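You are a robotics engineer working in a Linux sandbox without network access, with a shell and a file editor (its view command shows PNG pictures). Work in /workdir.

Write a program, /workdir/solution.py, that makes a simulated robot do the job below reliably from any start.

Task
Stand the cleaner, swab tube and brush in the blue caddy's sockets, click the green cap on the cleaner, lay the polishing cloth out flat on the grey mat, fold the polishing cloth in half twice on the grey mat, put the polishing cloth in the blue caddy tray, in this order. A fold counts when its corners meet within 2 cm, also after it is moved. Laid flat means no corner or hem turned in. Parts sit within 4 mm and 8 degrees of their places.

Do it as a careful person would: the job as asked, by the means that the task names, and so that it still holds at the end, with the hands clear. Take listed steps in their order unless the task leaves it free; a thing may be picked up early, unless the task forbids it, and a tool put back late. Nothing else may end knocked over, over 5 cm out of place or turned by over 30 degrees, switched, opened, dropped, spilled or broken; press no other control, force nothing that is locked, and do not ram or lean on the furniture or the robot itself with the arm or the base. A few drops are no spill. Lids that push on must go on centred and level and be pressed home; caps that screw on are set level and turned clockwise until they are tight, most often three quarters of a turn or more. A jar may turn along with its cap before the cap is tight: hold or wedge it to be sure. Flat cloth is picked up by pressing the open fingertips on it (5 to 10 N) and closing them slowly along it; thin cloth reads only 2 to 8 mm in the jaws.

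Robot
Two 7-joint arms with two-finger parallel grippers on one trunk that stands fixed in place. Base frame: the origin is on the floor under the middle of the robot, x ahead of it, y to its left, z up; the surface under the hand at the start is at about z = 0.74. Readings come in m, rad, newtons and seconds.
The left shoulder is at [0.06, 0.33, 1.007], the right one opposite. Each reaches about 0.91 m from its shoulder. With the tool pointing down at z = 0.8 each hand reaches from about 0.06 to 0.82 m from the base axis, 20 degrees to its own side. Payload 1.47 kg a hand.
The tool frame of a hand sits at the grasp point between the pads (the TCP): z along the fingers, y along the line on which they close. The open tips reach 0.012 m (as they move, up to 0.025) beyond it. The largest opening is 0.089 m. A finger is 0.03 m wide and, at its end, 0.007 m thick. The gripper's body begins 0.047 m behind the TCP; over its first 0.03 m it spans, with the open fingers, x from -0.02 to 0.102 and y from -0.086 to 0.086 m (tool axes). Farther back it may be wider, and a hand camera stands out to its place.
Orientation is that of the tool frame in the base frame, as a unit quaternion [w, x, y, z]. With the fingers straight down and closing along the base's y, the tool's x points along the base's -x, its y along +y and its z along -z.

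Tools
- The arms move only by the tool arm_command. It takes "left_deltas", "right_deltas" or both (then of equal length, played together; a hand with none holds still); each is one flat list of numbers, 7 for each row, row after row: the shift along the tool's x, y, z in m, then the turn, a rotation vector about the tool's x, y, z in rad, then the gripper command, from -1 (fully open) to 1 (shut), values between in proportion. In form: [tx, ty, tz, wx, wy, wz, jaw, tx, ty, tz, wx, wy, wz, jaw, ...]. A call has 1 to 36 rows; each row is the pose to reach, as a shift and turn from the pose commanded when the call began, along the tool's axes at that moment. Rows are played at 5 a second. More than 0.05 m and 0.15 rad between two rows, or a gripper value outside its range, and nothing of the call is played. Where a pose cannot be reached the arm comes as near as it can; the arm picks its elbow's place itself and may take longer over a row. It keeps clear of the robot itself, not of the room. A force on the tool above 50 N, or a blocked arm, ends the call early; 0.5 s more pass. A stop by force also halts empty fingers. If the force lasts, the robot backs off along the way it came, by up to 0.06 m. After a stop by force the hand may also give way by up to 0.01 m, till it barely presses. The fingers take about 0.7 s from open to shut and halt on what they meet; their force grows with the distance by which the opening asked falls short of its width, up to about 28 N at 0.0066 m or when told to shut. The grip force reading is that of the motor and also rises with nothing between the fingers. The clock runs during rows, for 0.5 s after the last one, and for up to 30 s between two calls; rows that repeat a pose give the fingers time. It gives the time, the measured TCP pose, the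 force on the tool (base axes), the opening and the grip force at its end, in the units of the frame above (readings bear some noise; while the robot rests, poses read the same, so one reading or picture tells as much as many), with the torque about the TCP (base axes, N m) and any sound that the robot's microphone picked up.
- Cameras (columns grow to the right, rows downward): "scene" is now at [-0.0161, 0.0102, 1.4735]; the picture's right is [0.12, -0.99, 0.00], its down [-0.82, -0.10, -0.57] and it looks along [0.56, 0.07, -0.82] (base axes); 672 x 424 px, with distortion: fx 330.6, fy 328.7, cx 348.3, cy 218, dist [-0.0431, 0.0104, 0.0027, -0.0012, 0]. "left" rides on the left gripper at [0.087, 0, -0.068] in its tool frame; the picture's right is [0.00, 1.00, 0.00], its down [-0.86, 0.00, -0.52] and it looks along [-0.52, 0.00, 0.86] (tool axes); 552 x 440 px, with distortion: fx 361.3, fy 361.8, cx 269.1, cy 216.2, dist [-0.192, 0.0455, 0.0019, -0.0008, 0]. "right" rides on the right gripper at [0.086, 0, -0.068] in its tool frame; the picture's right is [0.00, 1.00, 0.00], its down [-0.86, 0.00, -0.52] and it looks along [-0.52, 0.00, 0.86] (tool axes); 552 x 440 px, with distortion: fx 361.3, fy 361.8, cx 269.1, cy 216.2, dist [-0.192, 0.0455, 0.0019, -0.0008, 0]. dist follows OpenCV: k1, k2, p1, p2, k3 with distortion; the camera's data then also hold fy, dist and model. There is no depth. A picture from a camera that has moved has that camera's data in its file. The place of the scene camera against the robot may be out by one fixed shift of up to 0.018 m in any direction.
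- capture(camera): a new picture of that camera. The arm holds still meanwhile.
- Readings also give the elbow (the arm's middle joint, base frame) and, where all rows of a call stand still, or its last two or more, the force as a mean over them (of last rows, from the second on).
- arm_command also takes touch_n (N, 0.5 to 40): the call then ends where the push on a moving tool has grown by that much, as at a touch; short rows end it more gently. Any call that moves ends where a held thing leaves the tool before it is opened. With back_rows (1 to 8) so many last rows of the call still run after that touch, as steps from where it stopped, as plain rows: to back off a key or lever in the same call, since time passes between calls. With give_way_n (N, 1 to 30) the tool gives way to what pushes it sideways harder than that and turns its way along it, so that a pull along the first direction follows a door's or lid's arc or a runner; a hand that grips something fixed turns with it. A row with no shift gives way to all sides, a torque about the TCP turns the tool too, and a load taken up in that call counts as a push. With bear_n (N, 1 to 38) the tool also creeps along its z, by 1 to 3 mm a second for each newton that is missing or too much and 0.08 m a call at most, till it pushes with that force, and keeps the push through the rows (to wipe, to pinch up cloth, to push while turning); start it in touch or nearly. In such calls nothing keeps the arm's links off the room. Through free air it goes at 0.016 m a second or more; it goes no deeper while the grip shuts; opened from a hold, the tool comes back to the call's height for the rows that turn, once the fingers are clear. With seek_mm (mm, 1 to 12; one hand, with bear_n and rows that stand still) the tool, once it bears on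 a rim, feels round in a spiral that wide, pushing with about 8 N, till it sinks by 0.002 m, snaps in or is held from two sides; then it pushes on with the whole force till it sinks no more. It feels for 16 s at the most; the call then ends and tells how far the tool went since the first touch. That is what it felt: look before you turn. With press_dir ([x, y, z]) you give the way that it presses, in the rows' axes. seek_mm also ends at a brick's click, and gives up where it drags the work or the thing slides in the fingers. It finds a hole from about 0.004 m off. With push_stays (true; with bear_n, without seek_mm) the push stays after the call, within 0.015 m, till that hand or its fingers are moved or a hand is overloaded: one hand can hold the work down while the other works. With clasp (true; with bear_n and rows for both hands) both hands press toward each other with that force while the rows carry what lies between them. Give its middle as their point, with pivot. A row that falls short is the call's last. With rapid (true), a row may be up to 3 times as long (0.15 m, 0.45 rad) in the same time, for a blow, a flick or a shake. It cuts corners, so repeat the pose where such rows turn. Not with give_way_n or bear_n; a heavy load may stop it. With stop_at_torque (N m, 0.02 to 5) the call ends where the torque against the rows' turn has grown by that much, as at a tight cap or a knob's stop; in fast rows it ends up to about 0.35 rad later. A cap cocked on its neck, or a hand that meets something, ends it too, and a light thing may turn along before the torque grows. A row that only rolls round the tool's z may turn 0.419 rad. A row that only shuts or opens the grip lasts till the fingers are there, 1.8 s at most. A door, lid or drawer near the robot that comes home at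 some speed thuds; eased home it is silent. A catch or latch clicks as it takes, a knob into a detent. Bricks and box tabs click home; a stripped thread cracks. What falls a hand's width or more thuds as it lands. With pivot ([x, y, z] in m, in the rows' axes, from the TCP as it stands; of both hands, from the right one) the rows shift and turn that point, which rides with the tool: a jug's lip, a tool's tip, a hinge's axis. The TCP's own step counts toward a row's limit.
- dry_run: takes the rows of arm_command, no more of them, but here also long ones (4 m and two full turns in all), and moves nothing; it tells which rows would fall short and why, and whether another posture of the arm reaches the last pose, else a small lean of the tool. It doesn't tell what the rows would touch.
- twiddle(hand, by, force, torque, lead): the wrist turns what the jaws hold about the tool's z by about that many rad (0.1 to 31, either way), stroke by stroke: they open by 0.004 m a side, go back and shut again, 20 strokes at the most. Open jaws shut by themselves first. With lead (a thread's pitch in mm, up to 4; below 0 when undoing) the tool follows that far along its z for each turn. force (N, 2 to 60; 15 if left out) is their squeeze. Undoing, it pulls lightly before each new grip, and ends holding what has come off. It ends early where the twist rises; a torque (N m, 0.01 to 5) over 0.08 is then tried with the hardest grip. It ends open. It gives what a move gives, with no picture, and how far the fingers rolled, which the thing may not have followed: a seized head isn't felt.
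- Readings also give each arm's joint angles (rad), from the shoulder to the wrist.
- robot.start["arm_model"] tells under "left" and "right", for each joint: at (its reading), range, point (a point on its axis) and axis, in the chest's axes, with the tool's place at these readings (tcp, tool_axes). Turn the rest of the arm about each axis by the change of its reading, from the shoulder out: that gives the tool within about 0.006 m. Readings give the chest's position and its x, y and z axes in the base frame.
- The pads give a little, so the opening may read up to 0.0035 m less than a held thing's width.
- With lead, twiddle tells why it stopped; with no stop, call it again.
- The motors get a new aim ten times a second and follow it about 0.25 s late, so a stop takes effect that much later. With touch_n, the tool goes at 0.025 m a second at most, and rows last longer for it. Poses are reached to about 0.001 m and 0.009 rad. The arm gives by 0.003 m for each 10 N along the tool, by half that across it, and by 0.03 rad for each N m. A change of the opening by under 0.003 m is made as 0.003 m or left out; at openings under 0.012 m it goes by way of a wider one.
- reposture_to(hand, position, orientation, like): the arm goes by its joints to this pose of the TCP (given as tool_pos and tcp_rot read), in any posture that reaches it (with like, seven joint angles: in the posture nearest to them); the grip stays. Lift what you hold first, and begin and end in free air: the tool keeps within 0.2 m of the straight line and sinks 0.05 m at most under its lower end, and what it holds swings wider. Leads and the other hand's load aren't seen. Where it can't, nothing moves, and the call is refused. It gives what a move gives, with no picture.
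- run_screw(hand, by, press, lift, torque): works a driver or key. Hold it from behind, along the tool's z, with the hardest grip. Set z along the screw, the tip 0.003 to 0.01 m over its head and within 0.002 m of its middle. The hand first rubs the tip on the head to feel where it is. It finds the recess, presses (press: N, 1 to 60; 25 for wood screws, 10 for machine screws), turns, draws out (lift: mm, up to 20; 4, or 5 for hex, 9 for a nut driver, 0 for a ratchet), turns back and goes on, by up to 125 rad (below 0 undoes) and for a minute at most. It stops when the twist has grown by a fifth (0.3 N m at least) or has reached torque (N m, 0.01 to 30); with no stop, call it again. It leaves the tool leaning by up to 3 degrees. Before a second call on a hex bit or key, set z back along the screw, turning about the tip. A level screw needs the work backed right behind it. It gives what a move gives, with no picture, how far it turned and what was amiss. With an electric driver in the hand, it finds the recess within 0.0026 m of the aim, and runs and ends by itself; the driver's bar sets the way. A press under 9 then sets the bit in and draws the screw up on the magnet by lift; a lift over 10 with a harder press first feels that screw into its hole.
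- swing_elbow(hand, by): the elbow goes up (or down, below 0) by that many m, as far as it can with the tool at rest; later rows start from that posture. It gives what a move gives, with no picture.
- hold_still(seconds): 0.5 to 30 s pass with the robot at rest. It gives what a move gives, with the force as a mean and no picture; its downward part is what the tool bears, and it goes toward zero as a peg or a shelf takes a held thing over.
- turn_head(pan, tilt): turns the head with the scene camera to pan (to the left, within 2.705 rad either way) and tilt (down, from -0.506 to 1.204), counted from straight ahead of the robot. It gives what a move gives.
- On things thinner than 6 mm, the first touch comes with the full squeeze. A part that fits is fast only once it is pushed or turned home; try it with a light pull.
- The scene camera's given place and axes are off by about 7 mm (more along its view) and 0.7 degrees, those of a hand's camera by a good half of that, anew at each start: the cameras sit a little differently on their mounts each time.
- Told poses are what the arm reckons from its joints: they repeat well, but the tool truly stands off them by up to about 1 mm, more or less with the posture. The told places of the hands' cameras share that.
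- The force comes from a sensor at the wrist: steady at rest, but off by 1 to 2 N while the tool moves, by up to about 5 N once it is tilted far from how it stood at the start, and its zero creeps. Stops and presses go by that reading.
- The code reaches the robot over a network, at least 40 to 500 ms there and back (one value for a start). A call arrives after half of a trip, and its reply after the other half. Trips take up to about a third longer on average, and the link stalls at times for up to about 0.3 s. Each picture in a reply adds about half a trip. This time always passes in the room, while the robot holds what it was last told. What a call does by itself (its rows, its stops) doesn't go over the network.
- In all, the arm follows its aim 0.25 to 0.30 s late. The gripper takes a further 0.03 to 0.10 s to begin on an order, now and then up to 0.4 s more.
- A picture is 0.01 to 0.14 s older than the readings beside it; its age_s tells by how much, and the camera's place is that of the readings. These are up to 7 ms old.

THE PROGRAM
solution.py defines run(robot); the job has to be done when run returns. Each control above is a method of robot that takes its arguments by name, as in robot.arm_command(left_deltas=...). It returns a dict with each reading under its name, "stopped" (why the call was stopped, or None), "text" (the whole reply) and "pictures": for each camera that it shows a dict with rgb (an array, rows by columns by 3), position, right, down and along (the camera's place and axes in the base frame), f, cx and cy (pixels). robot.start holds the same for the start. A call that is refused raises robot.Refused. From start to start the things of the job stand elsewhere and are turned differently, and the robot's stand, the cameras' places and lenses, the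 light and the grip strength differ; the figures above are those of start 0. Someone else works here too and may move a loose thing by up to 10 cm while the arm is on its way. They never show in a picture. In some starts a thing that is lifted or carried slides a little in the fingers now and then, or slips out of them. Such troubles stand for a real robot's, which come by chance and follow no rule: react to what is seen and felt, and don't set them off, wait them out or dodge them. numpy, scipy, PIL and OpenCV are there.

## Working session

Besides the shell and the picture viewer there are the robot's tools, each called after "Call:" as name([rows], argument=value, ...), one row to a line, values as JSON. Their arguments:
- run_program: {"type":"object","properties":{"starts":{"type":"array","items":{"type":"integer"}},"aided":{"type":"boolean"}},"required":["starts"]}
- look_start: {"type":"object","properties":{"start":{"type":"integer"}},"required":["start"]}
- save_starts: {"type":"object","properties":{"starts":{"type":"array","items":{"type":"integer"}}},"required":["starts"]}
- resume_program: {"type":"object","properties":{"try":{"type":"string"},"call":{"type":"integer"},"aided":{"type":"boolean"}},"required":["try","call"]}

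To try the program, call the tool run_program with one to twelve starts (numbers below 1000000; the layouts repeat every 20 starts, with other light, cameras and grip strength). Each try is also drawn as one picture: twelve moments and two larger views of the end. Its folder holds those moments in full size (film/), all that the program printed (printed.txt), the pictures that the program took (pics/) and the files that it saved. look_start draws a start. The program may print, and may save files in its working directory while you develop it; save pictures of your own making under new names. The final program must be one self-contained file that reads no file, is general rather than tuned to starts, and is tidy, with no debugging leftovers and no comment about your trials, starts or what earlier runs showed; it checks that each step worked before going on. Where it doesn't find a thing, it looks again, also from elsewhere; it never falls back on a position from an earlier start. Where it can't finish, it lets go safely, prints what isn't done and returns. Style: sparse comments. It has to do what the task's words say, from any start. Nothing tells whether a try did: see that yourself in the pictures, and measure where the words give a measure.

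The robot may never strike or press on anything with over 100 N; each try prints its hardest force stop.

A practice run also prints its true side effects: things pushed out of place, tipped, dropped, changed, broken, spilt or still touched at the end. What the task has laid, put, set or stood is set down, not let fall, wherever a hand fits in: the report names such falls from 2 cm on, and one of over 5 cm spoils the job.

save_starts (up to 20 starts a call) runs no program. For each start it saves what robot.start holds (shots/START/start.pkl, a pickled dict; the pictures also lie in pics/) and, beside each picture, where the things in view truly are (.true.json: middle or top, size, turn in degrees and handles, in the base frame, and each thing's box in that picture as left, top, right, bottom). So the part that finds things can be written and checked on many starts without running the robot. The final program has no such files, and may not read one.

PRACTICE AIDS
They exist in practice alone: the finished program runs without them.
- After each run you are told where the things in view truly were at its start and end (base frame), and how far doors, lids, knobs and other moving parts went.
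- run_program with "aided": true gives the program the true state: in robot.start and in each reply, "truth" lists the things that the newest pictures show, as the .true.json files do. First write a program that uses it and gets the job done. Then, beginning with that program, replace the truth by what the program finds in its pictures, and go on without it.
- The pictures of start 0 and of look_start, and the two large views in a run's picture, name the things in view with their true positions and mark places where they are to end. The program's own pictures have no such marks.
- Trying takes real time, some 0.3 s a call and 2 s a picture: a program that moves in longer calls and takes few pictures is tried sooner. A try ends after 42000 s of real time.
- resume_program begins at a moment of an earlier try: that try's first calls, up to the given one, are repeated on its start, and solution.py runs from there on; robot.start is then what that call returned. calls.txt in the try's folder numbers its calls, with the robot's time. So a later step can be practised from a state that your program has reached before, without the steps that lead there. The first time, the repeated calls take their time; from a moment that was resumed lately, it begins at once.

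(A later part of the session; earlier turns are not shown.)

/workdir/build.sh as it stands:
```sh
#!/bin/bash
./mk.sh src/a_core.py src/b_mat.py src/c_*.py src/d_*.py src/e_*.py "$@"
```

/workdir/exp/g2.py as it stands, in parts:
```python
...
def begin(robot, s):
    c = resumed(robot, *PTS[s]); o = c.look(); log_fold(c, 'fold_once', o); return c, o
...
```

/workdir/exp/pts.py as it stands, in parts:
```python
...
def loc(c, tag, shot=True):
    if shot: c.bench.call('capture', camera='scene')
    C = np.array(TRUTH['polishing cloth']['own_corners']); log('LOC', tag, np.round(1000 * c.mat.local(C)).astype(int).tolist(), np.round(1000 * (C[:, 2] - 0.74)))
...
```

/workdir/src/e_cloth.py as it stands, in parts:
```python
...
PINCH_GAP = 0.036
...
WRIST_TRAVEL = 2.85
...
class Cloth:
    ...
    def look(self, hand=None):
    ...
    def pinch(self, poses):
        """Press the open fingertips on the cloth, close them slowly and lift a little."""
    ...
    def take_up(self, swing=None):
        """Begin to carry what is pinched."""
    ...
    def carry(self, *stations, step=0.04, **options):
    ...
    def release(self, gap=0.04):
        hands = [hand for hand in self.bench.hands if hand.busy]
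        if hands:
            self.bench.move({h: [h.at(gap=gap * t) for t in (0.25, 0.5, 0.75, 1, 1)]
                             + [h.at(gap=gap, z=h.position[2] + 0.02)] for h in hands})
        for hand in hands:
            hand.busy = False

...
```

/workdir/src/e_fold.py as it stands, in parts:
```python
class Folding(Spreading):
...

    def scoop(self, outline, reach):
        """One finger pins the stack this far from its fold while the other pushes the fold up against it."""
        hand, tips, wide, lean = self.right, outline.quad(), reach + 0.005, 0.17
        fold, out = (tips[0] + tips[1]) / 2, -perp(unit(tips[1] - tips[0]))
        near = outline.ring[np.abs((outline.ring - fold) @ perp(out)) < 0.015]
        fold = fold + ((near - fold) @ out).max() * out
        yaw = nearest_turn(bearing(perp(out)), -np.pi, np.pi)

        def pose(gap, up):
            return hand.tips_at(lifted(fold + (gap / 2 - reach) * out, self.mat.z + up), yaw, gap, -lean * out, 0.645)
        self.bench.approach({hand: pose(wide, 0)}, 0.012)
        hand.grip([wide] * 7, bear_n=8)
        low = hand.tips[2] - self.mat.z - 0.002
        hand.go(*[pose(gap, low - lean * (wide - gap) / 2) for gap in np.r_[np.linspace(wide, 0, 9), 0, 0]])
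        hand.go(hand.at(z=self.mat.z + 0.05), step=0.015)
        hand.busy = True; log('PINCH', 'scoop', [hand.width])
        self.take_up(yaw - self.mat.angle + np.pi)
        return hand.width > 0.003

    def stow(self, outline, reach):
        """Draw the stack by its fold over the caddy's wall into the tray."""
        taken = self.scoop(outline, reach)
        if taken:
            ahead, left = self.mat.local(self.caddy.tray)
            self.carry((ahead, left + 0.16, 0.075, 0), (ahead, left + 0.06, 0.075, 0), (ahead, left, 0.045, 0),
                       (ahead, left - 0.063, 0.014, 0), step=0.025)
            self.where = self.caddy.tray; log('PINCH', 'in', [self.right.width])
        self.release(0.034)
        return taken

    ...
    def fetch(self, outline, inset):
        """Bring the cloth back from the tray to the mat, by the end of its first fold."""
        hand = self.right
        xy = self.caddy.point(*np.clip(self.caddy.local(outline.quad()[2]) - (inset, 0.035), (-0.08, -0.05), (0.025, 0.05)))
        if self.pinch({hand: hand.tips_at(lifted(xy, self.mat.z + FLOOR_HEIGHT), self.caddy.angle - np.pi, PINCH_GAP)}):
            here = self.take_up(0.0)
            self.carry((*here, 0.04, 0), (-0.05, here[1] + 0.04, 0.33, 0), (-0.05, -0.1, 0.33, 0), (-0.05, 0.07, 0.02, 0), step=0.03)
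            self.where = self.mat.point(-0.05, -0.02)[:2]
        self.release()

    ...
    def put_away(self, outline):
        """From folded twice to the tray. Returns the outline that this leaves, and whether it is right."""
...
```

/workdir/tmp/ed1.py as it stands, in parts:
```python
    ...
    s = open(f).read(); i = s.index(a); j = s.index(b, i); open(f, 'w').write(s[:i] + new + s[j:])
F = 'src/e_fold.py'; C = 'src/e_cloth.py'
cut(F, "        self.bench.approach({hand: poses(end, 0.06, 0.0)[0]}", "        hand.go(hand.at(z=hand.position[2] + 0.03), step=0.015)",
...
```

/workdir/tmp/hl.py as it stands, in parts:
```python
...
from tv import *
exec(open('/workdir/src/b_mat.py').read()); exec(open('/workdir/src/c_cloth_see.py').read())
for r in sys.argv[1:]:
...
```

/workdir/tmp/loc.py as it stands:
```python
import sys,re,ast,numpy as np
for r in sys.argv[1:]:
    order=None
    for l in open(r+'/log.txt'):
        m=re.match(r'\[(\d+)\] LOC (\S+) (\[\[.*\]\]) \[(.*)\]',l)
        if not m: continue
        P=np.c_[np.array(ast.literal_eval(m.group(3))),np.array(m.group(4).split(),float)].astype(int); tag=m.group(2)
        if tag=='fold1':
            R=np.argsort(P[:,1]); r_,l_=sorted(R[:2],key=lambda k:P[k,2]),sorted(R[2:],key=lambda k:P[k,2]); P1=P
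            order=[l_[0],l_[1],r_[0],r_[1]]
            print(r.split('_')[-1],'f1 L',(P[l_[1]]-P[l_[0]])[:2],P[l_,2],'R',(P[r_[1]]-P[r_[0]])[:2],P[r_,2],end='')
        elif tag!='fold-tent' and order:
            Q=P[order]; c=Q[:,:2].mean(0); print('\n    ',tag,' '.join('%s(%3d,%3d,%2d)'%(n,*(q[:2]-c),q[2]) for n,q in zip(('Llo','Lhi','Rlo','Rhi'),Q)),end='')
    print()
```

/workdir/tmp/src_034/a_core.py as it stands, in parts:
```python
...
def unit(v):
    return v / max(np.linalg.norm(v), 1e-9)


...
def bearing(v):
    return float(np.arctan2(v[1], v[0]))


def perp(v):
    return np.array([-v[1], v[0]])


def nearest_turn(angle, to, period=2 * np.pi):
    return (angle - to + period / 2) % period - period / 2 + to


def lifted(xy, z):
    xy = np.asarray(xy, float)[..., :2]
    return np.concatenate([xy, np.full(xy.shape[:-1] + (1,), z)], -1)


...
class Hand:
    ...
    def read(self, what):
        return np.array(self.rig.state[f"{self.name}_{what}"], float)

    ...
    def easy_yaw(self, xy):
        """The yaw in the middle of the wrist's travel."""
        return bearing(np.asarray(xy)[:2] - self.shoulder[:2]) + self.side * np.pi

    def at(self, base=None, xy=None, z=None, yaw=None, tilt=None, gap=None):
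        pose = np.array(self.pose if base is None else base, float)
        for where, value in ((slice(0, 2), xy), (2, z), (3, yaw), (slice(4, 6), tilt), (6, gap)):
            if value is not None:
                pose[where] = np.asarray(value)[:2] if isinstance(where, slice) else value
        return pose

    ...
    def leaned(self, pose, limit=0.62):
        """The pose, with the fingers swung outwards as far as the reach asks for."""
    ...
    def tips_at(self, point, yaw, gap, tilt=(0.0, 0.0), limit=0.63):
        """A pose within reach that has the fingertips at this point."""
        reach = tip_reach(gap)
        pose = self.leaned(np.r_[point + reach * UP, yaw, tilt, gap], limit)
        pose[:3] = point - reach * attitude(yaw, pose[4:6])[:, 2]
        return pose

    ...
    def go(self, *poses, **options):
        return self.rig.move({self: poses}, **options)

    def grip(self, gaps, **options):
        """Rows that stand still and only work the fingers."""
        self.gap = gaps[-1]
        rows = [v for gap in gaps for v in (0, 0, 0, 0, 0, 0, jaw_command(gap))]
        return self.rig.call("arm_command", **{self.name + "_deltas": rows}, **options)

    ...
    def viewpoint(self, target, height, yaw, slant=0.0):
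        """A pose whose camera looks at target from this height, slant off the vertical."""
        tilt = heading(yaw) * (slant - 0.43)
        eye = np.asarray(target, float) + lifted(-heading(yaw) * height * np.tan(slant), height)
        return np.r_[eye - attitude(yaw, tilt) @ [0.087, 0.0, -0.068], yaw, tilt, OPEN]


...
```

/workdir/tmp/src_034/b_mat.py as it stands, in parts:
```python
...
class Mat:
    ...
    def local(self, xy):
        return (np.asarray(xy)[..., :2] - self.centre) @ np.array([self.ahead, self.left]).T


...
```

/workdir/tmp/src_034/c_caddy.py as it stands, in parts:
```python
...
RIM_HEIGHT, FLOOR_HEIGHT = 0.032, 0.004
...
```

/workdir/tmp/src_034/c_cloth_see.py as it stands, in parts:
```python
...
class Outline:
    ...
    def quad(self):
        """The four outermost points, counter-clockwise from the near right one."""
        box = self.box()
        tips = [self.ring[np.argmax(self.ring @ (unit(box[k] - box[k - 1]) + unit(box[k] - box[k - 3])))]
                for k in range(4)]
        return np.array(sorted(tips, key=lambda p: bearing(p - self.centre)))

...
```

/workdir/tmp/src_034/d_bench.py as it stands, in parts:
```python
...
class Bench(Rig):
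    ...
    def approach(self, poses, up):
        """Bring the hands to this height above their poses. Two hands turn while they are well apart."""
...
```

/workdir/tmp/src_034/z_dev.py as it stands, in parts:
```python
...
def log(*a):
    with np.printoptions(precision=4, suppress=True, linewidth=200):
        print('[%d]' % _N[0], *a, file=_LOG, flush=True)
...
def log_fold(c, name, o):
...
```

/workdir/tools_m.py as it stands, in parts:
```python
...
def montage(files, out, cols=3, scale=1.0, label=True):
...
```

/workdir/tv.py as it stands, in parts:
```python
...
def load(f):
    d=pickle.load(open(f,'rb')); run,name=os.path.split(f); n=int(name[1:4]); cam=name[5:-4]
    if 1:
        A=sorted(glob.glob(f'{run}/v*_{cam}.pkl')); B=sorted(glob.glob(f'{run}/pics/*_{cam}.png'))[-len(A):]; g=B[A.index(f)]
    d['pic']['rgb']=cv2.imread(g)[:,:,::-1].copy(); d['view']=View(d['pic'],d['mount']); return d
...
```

View /workdir/tmp/m.png

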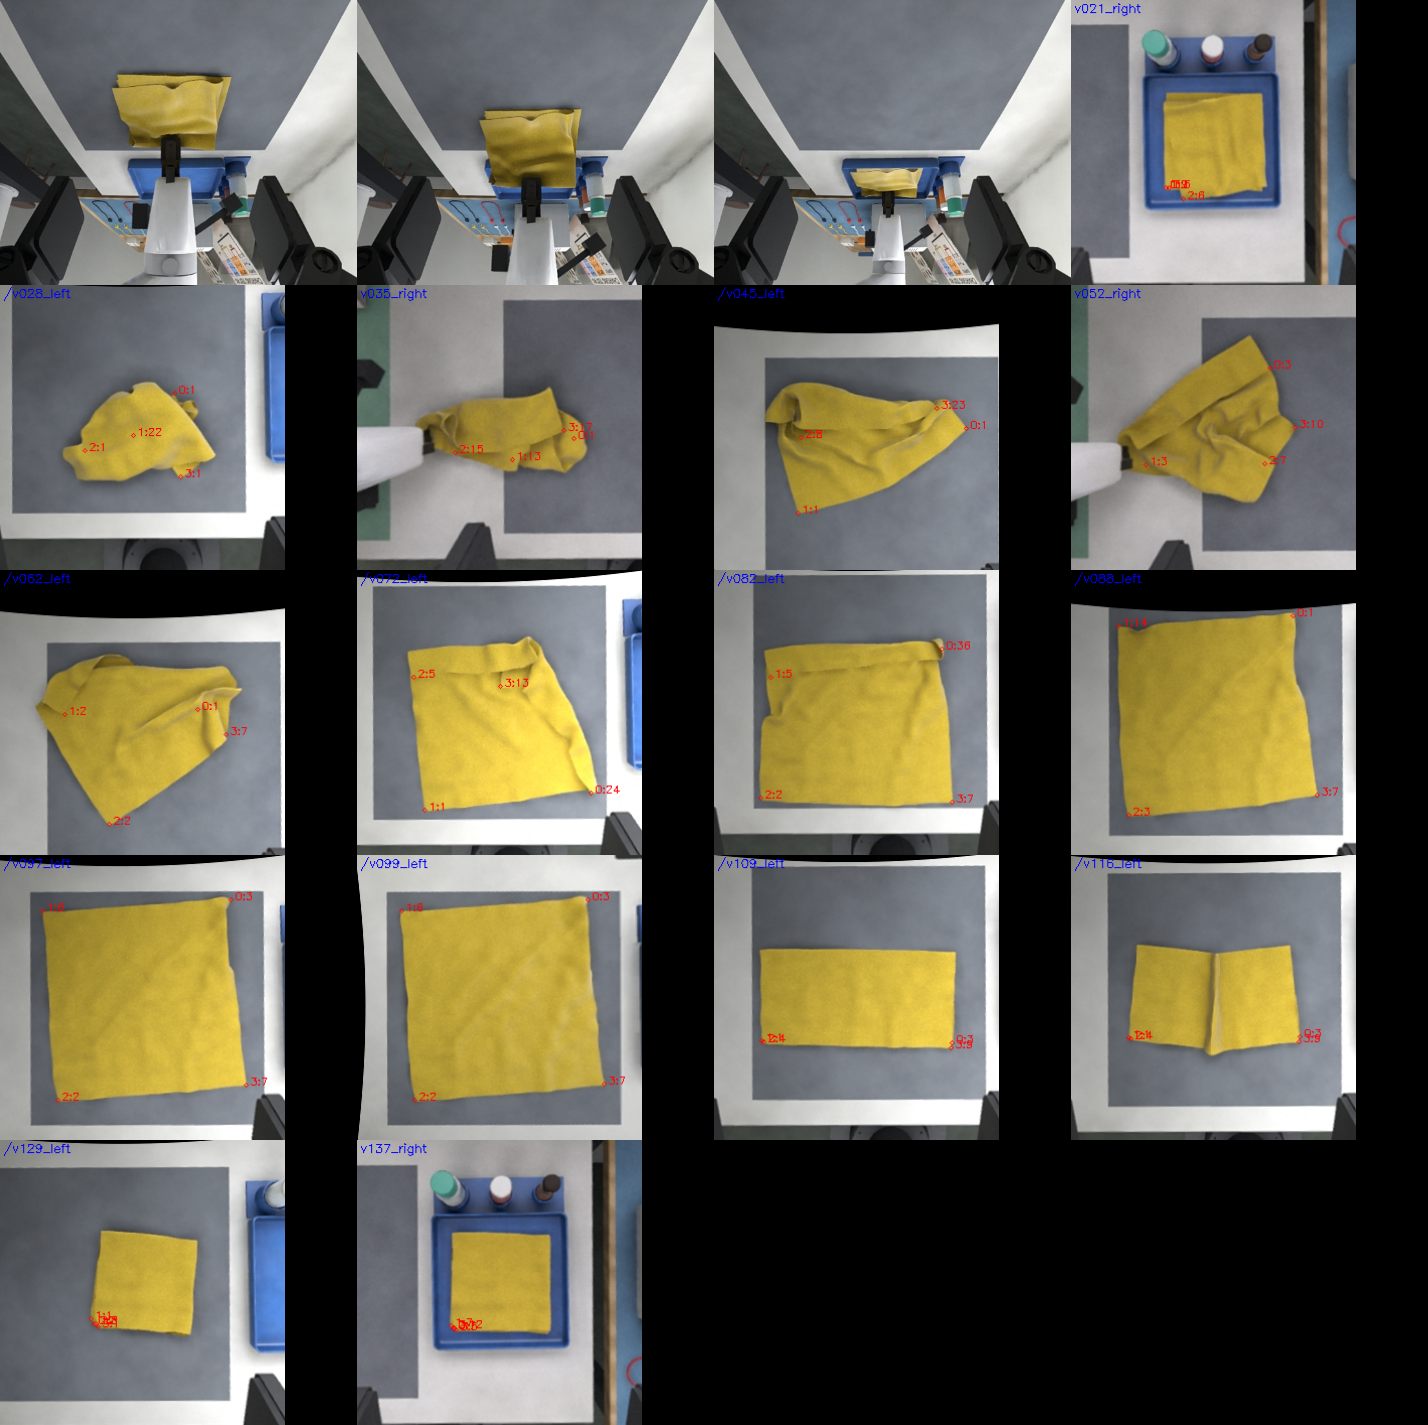

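```bash
cd /workdir; cat > tmp/ed.py <<'E'
def sub(f, a, b):
    s = open(f).read(); assert s.count(a) == 1, (f, a, s.count(a)); open(f, 'w').write(s.replace(a, b))
def cut(f, a, b, new=''):
    s = open(f).read(); i = s.index(a); j = s.index(b, i); open(f, 'w').write(s[:i] + new + s[j:])
F = 'src/e_fold.py'; C = 'src/e_cloth.py'; A = 'src/a_core.py'; B = 'src/d_bench.py'; I = 'src/d_items.py'; S = 'src/c_cloth_see.py'
E
python - <<'E'
exec(open('tmp/ed.py').read())
sub(F, """        if self.pinch({hand: hand.tips_at(lifted(xy, self.mat.z + FLOOR_HEIGHT), self.caddy.angle - np.pi, PINCH_GAP)}):""",
"""        yaw = min(self.caddy.angle, hand.easy_yaw(xy) + WRIST_TRAVEL)
        if self.pinch({hand: hand.tips_at(lifted(xy, self.mat.z + FLOOR_HEIGHT), yaw, PINCH_GAP)}):""")
E
cat > exp/h2.py <<'E'
def shot(c, tag):
    c.left.look(); loc(c, tag, False)
def scoop2(c, outline, reach=0.022, lean=0.17, force=8, dig=0.002, shots=True, margin=0.005):
    hand, tips, wide = c.right, outline.quad(), reach + margin
    fold, out = (tips[0] + tips[1]) / 2, -perp(unit(tips[1] - tips[0]))
    near = outline.ring[np.abs((outline.ring - fold) @ perp(out)) < 0.015]
    fold = fold + ((near - fold) @ out).max() * out
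    yaw = nearest_turn(bearing(perp(out)), -np.pi, np.pi)
    pose = lambda gap, up: hand.tips_at(lifted(fold + (gap / 2 - reach) * out, c.mat.z + up), yaw, gap, -lean * out, 0.645)
    c.bench.approach({hand: pose(wide, 0)}, 0.012)
    L = c.left
    if shots: V = L.leaned(L.viewpoint(lifted(fold - 0.03 * out, c.mat.z), 0.12, -0.15, 1.1)); L.go(L.at(V, z=V[2] + 0.1), V)
    hand.grip([wide] * 7, bear_n=force)
    low = hand.tips[2] - c.mat.z - dig
    if shots: shot(c, 'pinned')
    G = np.r_[np.linspace(wide, 0, 9), 0, 0]
    for part in (np.split(G, [4]) if shots else [G]):
        hand.go(*[pose(gap, low - lean * (wide - gap) / 2) for gap in part])
        if shots: shot(c, 'closing')
    hand.go(hand.at(z=c.mat.z + 0.05), step=0.015)
    hand.busy = True; log('PINCH', 'scoop', [hand.width])
    if shots: shot(c, 'lifted')
    c.take_up(yaw - c.mat.angle + np.pi)
@guarded
def run(robot):
    c, o = begin(robot, 118); scoop2(c, o); c.release(0.034); shot(c, 'released')
E
cat > tools_raw.py <<'E'
import sys,glob
from tv import *
R=sorted(glob.glob('runs/*'),key=os.path.getmtime)[-1]
fs=sorted(glob.glob(R+'/v*_left.pkl')+glob.glob(R+'/v*_right.pkl'))[int(sys.argv[1]):]
x0,y0,x1,y1=map(int,sys.argv[2:6]); s=float(sys.argv[6])
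montage([cv2.resize(load(f)['pic']['rgb'][y0:y1,x0:x1,::-1],None,fx=s,fy=s,interpolation=cv2.INTER_CUBIC) for f in fs],'tmp/m.png',int(sys.argv[7]))
E
./build.sh src/z_dev.py exp/pts.py exp/g2.py exp/h2.py; cat rl.sh
```

```text
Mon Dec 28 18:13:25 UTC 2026
#!/bin/bash
d=$(ls -dt runs/*/ | head -1); python tmp/loc.py ${d%/}; grep -h "SEE\|PINCH\|STOP\|Error\|Unfin\|line " $d/log.txt | cut -d']' -f2- | sed 's/SEE //;s/PINCH //' | tr '\n' ';'; echo; date
```

Call:
resume_program(try="034_start118", call=186, aided=true)

```text
start 118: the program ran to its end; ended at 560 s after 14 calls; force stops 0; side effects: none; picture: runs/036_start118/film.png
truly, at the start (base frame, m): screen cleaner middle [0.438, -0.236, 0.791], turned 112.0 degrees; swab tube middle [0.461, -0.131, 0.779], turned 27.0 degrees; dust brush middle [0.444, -0.293, 0.79], turned -79.0 degrees; cleaner cap middle [0.457, -0.349, 0.754], turned -131.0 degrees; polishing cloth middle [0.703, 0.346, 0.756], its own corners [[0.658, 0.314, 0.741], [0.714, 0.262, 0.747], [0.808, 0.425, 0.741], [0.655, 0.374, 0.741]], 27% lying open; grey mat top [0.62, 0.09, 0.74], turned -90.0 degrees; blue caddy tray top [0.625, -0.215, 0.744], turned -90.0 degrees; cleaning caddy middle [0.653, -0.215, 0.756], turned -90.0 degrees; bench supply middle [0.646, -0.48, 0.81], turned -90.0 degrees; dead battery middle [0.516, 0.488, 0.742], turned -90.0 degrees; red test lead middle [0.48, -0.516, 0.743]; black test lead middle [0.375, -0.516, 0.743]; smartphone cover middle [0.535, 0.57, 0.744], turned -90.0 degrees
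truly, at the end (base frame, m): screen cleaner middle [0.75, -0.148, 0.795], turned 12.0 degrees; swab tube middle [0.751, -0.218, 0.783], turned 25.0 degrees; dust brush middle [0.752, -0.28, 0.794], turned 94.0 degrees; polishing cloth middle [0.612, 0.037, 0.744], its own corners [[0.546, 0.113, 0.743], [0.55, 0.114, 0.744], [0.538, 0.095, 0.746], [0.543, 0.103, 0.741]], 27% lying open; grey mat top [0.62, 0.09, 0.74], turned -90.0 degrees; blue caddy tray top [0.623, -0.217, 0.744], turned -89.0 degrees; cleaning caddy middle [0.651, -0.216, 0.756], turned -89.0 degrees
```

```bash
cd /workdir; ./rl.sh; python tools_raw.py 1 180 130 400 290 2 3
```

```text
start118 f1 L [3 2] [3 5] R [2 3] [1 6]
     pinned Llo(  0,  3, 3) Lhi(  3,  5, 5) Rlo( -3, -6, 1) Rhi( -1, -3, 6)
     closing Llo(  0,  4, 3) Lhi(  3,  5, 5) Rlo( -3, -6, 1) Rhi( -1, -3, 6)
     closing Llo(  0,  4, 3) Lhi(  3,  6, 5) Rlo( -3, -6, 1) Rhi( -1, -4, 6)
     lifted Llo(  1,  6, 3) Lhi(  5,  7, 4) Rlo( -1, -3, 1) Rhi( -6,-11, 5)
     released Llo(  1,  6, 3) Lhi(  5,  7, 4) Rlo( -1, -3, 1) Rhi( -6,-11, 6)
 fold1 G6 151x156 a227 c4; scoop [0.0056];
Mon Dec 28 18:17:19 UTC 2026
```

View /workdir/tmp/m.png

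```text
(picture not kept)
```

```bash
cd /workdir; cat > exp/h2.py <<'E'
def shot(c, tag):
    c.left.look(); loc(c, tag, False)
def scoop2(c, outline, reach=0.022, lean=0.17, force=8, dig=0.002, shots=True, margin=0.005, path=None):
    hand, tips, wide = c.right, outline.quad(), reach + margin
    fold, out = (tips[0] + tips[1]) / 2, -perp(unit(tips[1] - tips[0]))
    near = outline.ring[np.abs((outline.ring - fold) @ perp(out)) < 0.015]
    fold = fold + ((near - fold) @ out).max() * out
    yaw = nearest_turn(bearing(perp(out)), -np.pi, np.pi)
    def pose(gap, up, t=lean):   # up = height of the pin finger's tip
        return hand.tips_at(lifted(fold + (gap / 2 * np.cos(t) - reach) * out, c.mat.z + up - gap / 2 * np.sin(t)), yaw, gap, -t * out, 0.645)
    c.bench.approach({hand: pose(wide, lean * wide / 2)}, 0.012)
    L = c.left
    if shots: V = L.leaned(L.viewpoint(lifted(fold - 0.03 * out, c.mat.z), 0.12, -0.15, 1.1)); L.go(L.at(V, z=V[2] + 0.1), V)
    hand.grip([wide] * 7, bear_n=force)
    low = hand.tips[2] - c.mat.z - dig + lean * wide / 2
    G = path or [(g, -lean * (wide - g), lean) for g in np.r_[np.linspace(wide, 0, 9), 0, 0]]
    for part in ([G[:5], G[5:]] if shots else [G]):
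        hand.go(*[pose(g, low + d, t) for g, d, t in part])
        if shots: shot(c, 'closing')
    log('PINCH', 'shut', [hand.width])
    hand.go(hand.at(z=c.mat.z + 0.05), step=0.015)
    hand.busy = True; log('PINCH', 'scoop', [hand.width])
    if shots: shot(c, 'lifted')
    c.take_up(yaw - c.mat.angle + np.pi)
def into(c, reach=0.022):
    ahead, left = c.mat.local(c.caddy.tray)
    c.carry((ahead, left + 0.16, 0.075, 0), (ahead, left + 0.06, 0.075, 0), (ahead, left, 0.045, 0), (ahead, left - 0.085 + reach, 0.014, 0), step=0.025)
    c.where = c.caddy.tray; log('PINCH', 'in', [c.right.width]); c.release(0.034); o = c.look(); log_fold(c, 'stow', o)
E
cat > exp/h3.py <<'E'
@guarded
def run(robot):
    c, o = begin(robot, 118); scoop2(c, o, reach=0.013); into(c, 0.013)
E
./build.sh src/z_dev.py exp/pts.py exp/g2.py exp/h2.py exp/h3.py
```

```text
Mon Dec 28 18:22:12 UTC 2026
```

Call:
resume_program(try="034_start118", call=186, aided=true)

```text
start 118: the program ran to its end; ended at 578 s after 17 calls; force stops 0; side effects: none; picture: runs/037_start118/film.png
truly, at the start (base frame, m): screen cleaner middle [0.438, -0.236, 0.791], turned 112.0 degrees; swab tube middle [0.461, -0.131, 0.779], turned 27.0 degrees; dust brush middle [0.444, -0.293, 0.79], turned -79.0 degrees; cleaner cap middle [0.457, -0.349, 0.754], turned -131.0 degrees; polishing cloth middle [0.703, 0.346, 0.756], its own corners [[0.658, 0.314, 0.741], [0.714, 0.262, 0.747], [0.808, 0.425, 0.741], [0.655, 0.374, 0.741]], 27% lying open; grey mat top [0.62, 0.09, 0.74], turned -90.0 degrees; blue caddy tray top [0.625, -0.215, 0.744], turned -90.0 degrees; cleaning caddy middle [0.653, -0.215, 0.756], turned -90.0 degrees; bench supply middle [0.646, -0.48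, 0.81], turned -90.0 degrees; dead battery middle [0.516, 0.488, 0.742], turned -90.0 degrees; red test lead middle [0.48, -0.516, 0.743]; black test lead middle [0.375, -0.516, 0.743]; smartphone cover middle [0.535, 0.57, 0.744], turned -90.0 degrees
truly, at the end (base frame, m): screen cleaner middle [0.749, -0.151, 0.795], turned 13.0 degrees; swab tube middle [0.751, -0.221, 0.783], turned 26.0 degrees; dust brush middle [0.752, -0.283, 0.794], turned 95.0 degrees; cleaner cap middle [0.749, -0.151, 0.837], turned -133.0 degrees; polishing cloth middle [0.614, 0.038, 0.744], its own corners [[0.549, 0.115, 0.743], [0.553, 0.116, 0.745], [0.548, 0.107, 0.746], [0.545, 0.104, 0.741]], 26% lying open; grey mat top [0.62, 0.09, 0.74], turned -90.0 degrees; blue caddy tray top [0.623, -0.222, 0.744], turned -88.0 degrees; black test lead middle [0.375, -0.516, 0.743]; red test lead middle [0.48, -0.516, 0.743]; bench supply middle [0.646, -0.48, 0.81], turned -90.0 degrees; cleaning caddy middle [0.65, -0.221, 0.756], turned -88.0 degrees
```

```bash
cd /workdir; ./rl.sh; python tools_raw.py 1 180 90 400 250 1.5 4; cp tmp/m.png tmp/a.png; cat > exp/h3.py <<'E'
@guarded
def run(robot):
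    P = [(0.027, 0, 0.17), (0.022, 0, 0.15), (0.019, 0, 0.05), (0.018, 0, -0.1), (0.017, 0, -0.25), (0.013, 0, -0.25), (0.009, 0, -0.2), (0.004, 0, -0.1), (0, 0, 0), (0, 0, 0), (0, 0, 0)]
    c, o = begin(robot, 118); scoop2(c, o, path=P); into(c)
E
./build.sh src/z_dev.py exp/pts.py exp/g2.py exp/h2.py exp/h3.py
```

```text
start118 f1 L [3 2] [3 5] R [2 3] [1 6]
     closing Llo(  0,  3, 3) Lhi(  3,  5, 5) Rlo( -3, -6, 1) Rhi( -1, -3, 6)
     closing Llo(  0,  4, 3) Lhi(  3,  6, 5) Rlo( -3, -6, 1) Rhi(  0, -3, 6)
     lifted Llo(  0,  4, 3) Lhi(  4,  5, 5) Rlo( -3, -6, 1) Rhi(  0, -3, 6)
     tray Llo(  0,  4, 3) Lhi(  4,  5, 5) Rlo( -3, -6, 1) Rhi(  0, -3, 6)
 fold1 G6 151x156 a227 c4; shut [0.0]; scoop [0.0]; in [0.0]; tray G15 151x156 a227 c12;
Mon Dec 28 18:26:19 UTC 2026
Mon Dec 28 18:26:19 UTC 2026
```

Call:
resume_program(try="034_start118", call=186, aided=true)

```text
start 118: the program ran to its end; ended at 576 s after 15 calls; force stops 0; side effects: none; picture: runs/038_start118/film.png
truly, at the start (base frame, m): screen cleaner middle [0.438, -0.236, 0.791], turned 112.0 degrees; swab tube middle [0.461, -0.131, 0.779], turned 27.0 degrees; dust brush middle [0.444, -0.293, 0.79], turned -79.0 degrees; cleaner cap middle [0.457, -0.349, 0.754], turned -131.0 degrees; polishing cloth middle [0.703, 0.346, 0.756], its own corners [[0.658, 0.314, 0.741], [0.714, 0.262, 0.747], [0.808, 0.425, 0.741], [0.655, 0.374, 0.741]], 27% lying open; grey mat top [0.62, 0.09, 0.74], turned -90.0 degrees; blue caddy tray top [0.625, -0.215, 0.744], turned -90.0 degrees; cleaning caddy middle [0.653, -0.215, 0.756], turned -90.0 degrees; bench supply middle [0.646, -0.48, 0.81], turned -90.0 degrees; dead battery middle [0.516, 0.488, 0.742],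 turned -90.0 degrees; red test lead middle [0.48, -0.516, 0.743]; black test lead middle [0.375, -0.516, 0.743]; smartphone cover middle [0.535, 0.57, 0.744], turned -90.0 degrees
truly, at the end (base frame, m): screen cleaner middle [0.75, -0.148, 0.795], turned 12.0 degrees; swab tube middle [0.751, -0.218, 0.783], turned 25.0 degrees; dust brush middle [0.752, -0.28, 0.794], turned 94.0 degrees; cleaner cap middle [0.75, -0.148, 0.837], turned -133.0 degrees; polishing cloth middle [0.619, -0.215, 0.748], its own corners [[0.551, -0.142, 0.747], [0.553, -0.141, 0.749], [0.552, -0.146, 0.751], [0.549, -0.148, 0.745]], 26% lying open; grey mat top [0.62, 0.09, 0.74], turned -90.0 degrees; blue caddy tray top [0.623, -0.217, 0.744], turned -89.0 degrees; dead battery middle [0.516, 0.488, 0.742], turned -90.0 degrees; smartphone cover middle [0.535, 0.57, 0.744], turned -90.0 degrees; cleaning caddy middle [0.651, -0.216, 0.756], turned -89.0 degrees; bench supply middle [0.646, -0.48, 0.81], turned -90.0 degrees; coil plate middle [0.655, 0.57, 0.743], turned -90.0 degrees
```

```bash
cd /workdir; ./rl.sh; python tools_raw.py 1 180 90 400 250 1.5 4; python -c "
import cv2,numpy as np
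cv2.imwrite('tmp/m.png',np.vstack([cv2.imread('tmp/a.png'),cv2.imread('tmp/m.png')]))"
```

```text
start118 f1 L [3 2] [3 5] R [2 3] [1 6]
     closing Llo(  0,  4, 3) Lhi(  4,  5, 5) Rlo( -3, -6, 1) Rhi( -1, -3, 6)
     closing Llo(  0,  4, 3) Lhi(  3,  5, 5) Rlo( -3, -6, 1) Rhi( -1, -3, 6)
     lifted Llo(  0,  4, 3) Lhi(  4,  5, 5) Rlo( -3, -6, 1) Rhi(  0, -3, 6)
     tray Llo(  0,  2, 7) Lhi(  1,  3, 9) Rlo( -2, -3, 5) Rhi(  0, -1,11)
 fold1 G6 151x156 a227 c4; shut [0.004]; scoop [0.004]; in [0.004]; tray G9 151x153 a224 c4;
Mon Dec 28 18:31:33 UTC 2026
```

View /workdir/tmp/m.png

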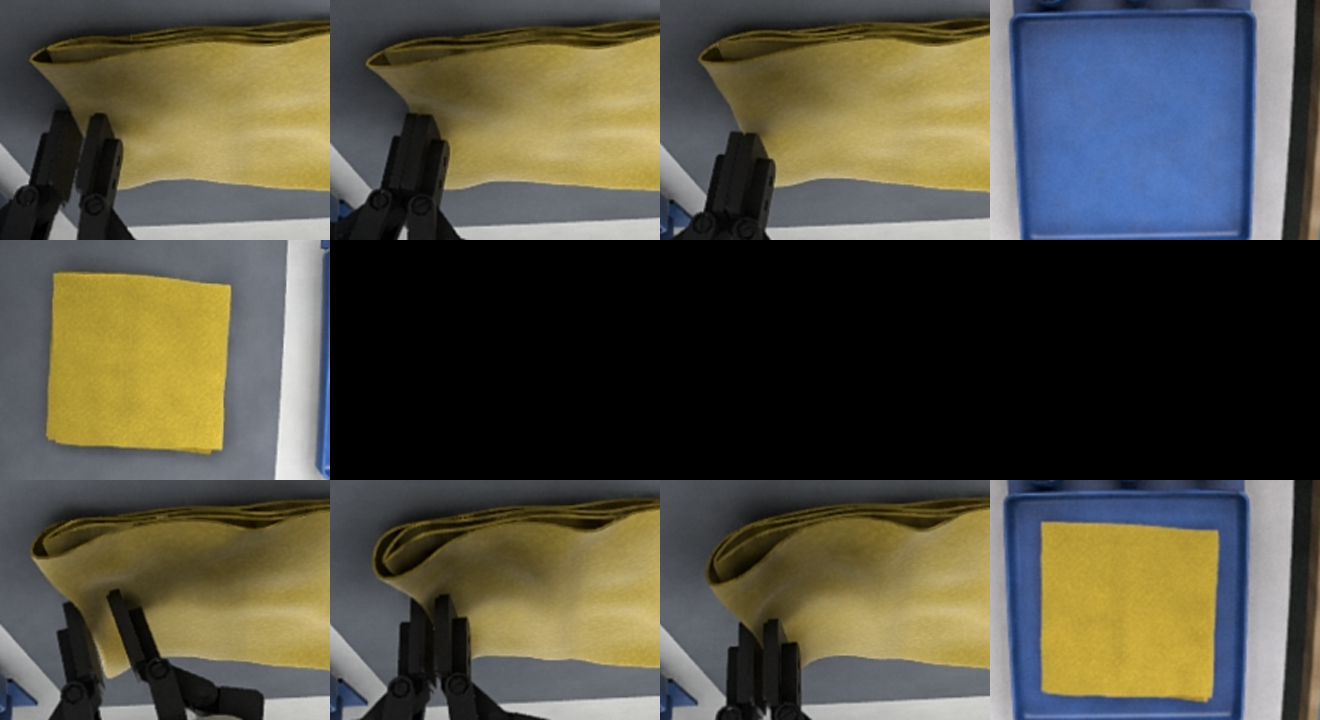

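```bash
cd /workdir; python - <<'E'
exec(open('tmp/ed.py').read())
cut(F, "    def scoop(self", "    def stow(self", '''    def scoop(self, outline, reach):
        """One finger pins the stack this far from its fold while the other turns the fold up against it."""
        hand, tips = self.right, outline.quad()
        fold, out = (tips[0] + tips[1]) / 2, -perp(unit(tips[1] - tips[0]))
        near = outline.ring[np.abs((outline.ring - fold) @ perp(out)) < 0.015]
        pin = fold + (((near - fold) @ out).max() - reach + SCOOP_ERR) * out
        yaw = nearest_turn(bearing(perp(out)), -np.pi, np.pi)

        def pose(gap, lean, height):
            middle = lifted(pin + gap / 2 * np.cos(lean) * out, height - gap / 2 * np.sin(lean))
            return hand.tips_at(middle, yaw, gap, -lean * out, 0.645)
        wide, lean = reach + 0.006, 0.17
        self.bench.approach({hand: pose(wide, lean, self.mat.z + lean * wide / 2)}, 0.012)
        hand.grip([wide] * 7, bear_n=8)
        low = hand.tips[2] + lean * wide / 2 - 0.002
        # Pushed alone, the layers would buckle apart; the roll lifts the fold instead.
        gaps = np.r_[reach - np.array([-0.001, 0.004, 0.004, 0.007, 0.007]), 0.011, 0.007, 0.0035, 0, 0, 0]
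        leans = (lean, 0.12, 0, -0.12, -0.24, -0.24, -0.2, -0.1, 0, 0, 0)
        hand.go(*[pose(gap, lean, low) for gap, lean in zip(gaps, leans)]); log('PINCH', 'shut', [hand.width])
        hand.go(hand.at(z=self.mat.z + 0.055), step=0.015)
        hand.busy = True; log('PINCH', 'scoop', [hand.width])
        self.take_up(yaw - self.mat.angle + np.pi)
        return hand.width > 0.003

''')
E
cat > exp/h3.py <<'E'
SCOOP_ERR = 0.003
@guarded
def run(robot):
    c, o = begin(robot, 118); c.put_away(o)
E
./build.sh src/z_dev.py exp/pts.py exp/g2.py exp/h3.py
```

```text
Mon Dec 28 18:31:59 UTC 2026
```

Call:
resume_program(try="034_start118", call=186, aided=true)

```text
start 118: the program ran to its end; ended at 557 s after 10 calls; force stops 0; side effects: none; picture: runs/039_start118/film.png
truly, at the start (base frame, m): screen cleaner middle [0.438, -0.236, 0.791], turned 112.0 degrees; swab tube middle [0.461, -0.131, 0.779], turned 27.0 degrees; dust brush middle [0.444, -0.293, 0.79], turned -79.0 degrees; cleaner cap middle [0.457, -0.349, 0.754], turned -131.0 degrees; polishing cloth middle [0.703, 0.346, 0.756], its own corners [[0.658, 0.314, 0.741], [0.714, 0.262, 0.747], [0.808, 0.425, 0.741], [0.655, 0.374, 0.741]], 27% lying open; grey mat top [0.62, 0.09, 0.74], turned -90.0 degrees; blue caddy tray top [0.625, -0.215, 0.744], turned -90.0 degrees; cleaning caddy middle [0.653, -0.215, 0.756], turned -90.0 degrees; bench supply middle [0.646, -0.48, 0.81], turned -90.0 degrees; dead battery middle [0.516, 0.488, 0.742], turned -90.0 degrees; red test lead middle [0.48, -0.516, 0.743]; black test lead middle [0.375, -0.516, 0.743]; smartphone cover middle [0.535, 0.57, 0.744], turned -90.0 degrees
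truly, at the end (base frame, m): screen cleaner middle [0.75, -0.148, 0.795], turned 12.0 degrees; swab tube middle [0.751, -0.218, 0.783], turned 25.0 degrees; dust brush middle [0.752, -0.28, 0.794], turned 94.0 degrees; cleaner cap middle [0.75, -0.148, 0.837], turned -133.0 degrees; polishing cloth middle [0.618, -0.216, 0.748], its own corners [[0.549, -0.143, 0.747], [0.552, -0.142, 0.749], [0.551, -0.147, 0.75], [0.548, -0.149, 0.745]], 26% lying open; grey mat top [0.62, 0.09, 0.74], turned -90.0 degrees; blue caddy tray top [0.623, -0.217, 0.744], turned -89.0 degrees; dead battery middle [0.516, 0.488, 0.742], turned -90.0 degrees; smartphone cover middle [0.535, 0.57, 0.744], turned -90.0 degrees; cleaning caddy middle [0.651, -0.216, 0.756], turned -89.0 degrees; bench supply middle [0.646, -0.48, 0.81], turned -90.0 degrees; coil plate middle [0.655, 0.57, 0.743], turned -90.0 degrees
```

```bash
cd /workdir; ./rl.sh; sed -i 's/SCOOP_ERR = 0.003/SCOOP_ERR = -0.004/' exp/h3.py; ./build.sh src/z_dev.py exp/pts.py exp/g2.py exp/h3.py
```

```text
start118 f1 L [3 2] [3 5] R [2 3] [1 6]
     tray Llo( -1,  2, 7) Lhi(  2,  3, 9) Rlo( -2, -3, 5) Rhi(  1, -1,10)
 fold1 G6 151x156 a227 c12; shut [0.0043]; scoop [0.0043]; in [0.0043]; tray G9 151x152 a223 c3;
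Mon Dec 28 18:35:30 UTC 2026
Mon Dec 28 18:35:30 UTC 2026
```

Call:
resume_program(try="034_start118", call=186, aided=true)

```text
start 118: the program ran to its end; ended at 557 s after 10 calls; force stops 0; side effects: none; picture: runs/040_start118/film.png
truly, at the start (base frame, m): screen cleaner middle [0.438, -0.236, 0.791], turned 112.0 degrees; swab tube middle [0.461, -0.131, 0.779], turned 27.0 degrees; dust brush middle [0.444, -0.293, 0.79], turned -79.0 degrees; cleaner cap middle [0.457, -0.349, 0.754], turned -131.0 degrees; polishing cloth middle [0.703, 0.346, 0.756], its own corners [[0.658, 0.314, 0.741], [0.714, 0.262, 0.747], [0.808, 0.425, 0.741], [0.655, 0.374, 0.741]], 27% lying open; grey mat top [0.62, 0.09, 0.74], turned -90.0 degrees; blue caddy tray top [0.625, -0.215, 0.744], turned -90.0 degrees; cleaning caddy middle [0.653, -0.215, 0.756], turned -90.0 degrees; bench supply middle [0.646, -0.48, 0.81], turned -90.0 degrees; dead battery middle [0.516, 0.488, 0.742], turned -90.0 degrees; red test lead middle [0.48, -0.516, 0.743]; black test lead middle [0.375, -0.516, 0.743]; smartphone cover middle [0.535, 0.57, 0.744], turned -90.0 degrees
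truly, at the end (base frame, m): screen cleaner middle [0.75, -0.148, 0.795], turned 12.0 degrees; swab tube middle [0.751, -0.218, 0.783], turned 25.0 degrees; dust brush middle [0.752, -0.28, 0.794], turned 94.0 degrees; cleaner cap middle [0.75, -0.148, 0.837], turned -133.0 degrees; polishing cloth middle [0.618, -0.217, 0.748], its own corners [[0.552, -0.141, 0.747], [0.555, -0.14, 0.749], [0.546, -0.158, 0.751], [0.55, -0.146, 0.745]], 26% lying open; grey mat top [0.62, 0.09, 0.74], turned -90.0 degrees; blue caddy tray top [0.623, -0.217, 0.744], turned -89.0 degrees; dead battery middle [0.516, 0.488, 0.742], turned -90.0 degrees; smartphone cover middle [0.535, 0.57, 0.744], turned -90.0 degrees; cleaning caddy middle [0.651, -0.216, 0.756], turned -89.0 degrees; bench supply middle [0.646, -0.48, 0.81], turned -90.0 degrees; coil plate middle [0.655, 0.57, 0.743], turned -90.0 degrees
```

```bash
cd /workdir; ./rl.sh; grep " \. r" $(ls -dt runs/*/ | head -1)log.txt | head -5 | cut -c1-150
```

```text
start118 f1 L [3 2] [3 5] R [2 3] [1 6]
     tray Llo(  1,  5, 7) Lhi(  4,  6, 9) Rlo(  0,  0, 5) Rhi( -4,-11,11)
 fold1 G6 151x156 a227 c12; shut [0.004]; scoop [0.004]; in [0.004]; tray G20 153x153 a226 c23;
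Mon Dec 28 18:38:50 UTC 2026
[3]   . r t542 r27 [ 0.612 -0.036  0.776 -3.152 -0.001  0.168  0.028] w 0.0277 F [-0.1  0.2 -0.3]   
[4]   . r t544 r41 [ 0.612 -0.034  0.769 -3.152  0.001  0.164  0.028] w 0.0277 F [-2.5 -1.5  7.9] {'bear_n': 8}  
[5]   . r t547 r74 [ 0.615 -0.018  0.771 -3.15   0.012  0.002  0.   ] w 0.004 F [-1.2 -2.2  9.7]   
[6]   . r t548 r91 [ 0.612 -0.018  0.789 -3.15   0.004 -0.     0.   ] w 0.004 F [ 0.1  0.3 -0.3]   
[7]   . r t552 r136 [ 0.618 -0.278  0.779 -3.134 -0.004  0.002  0.   ] w 0.004 F [-0.2  0.7  0.3]   
```

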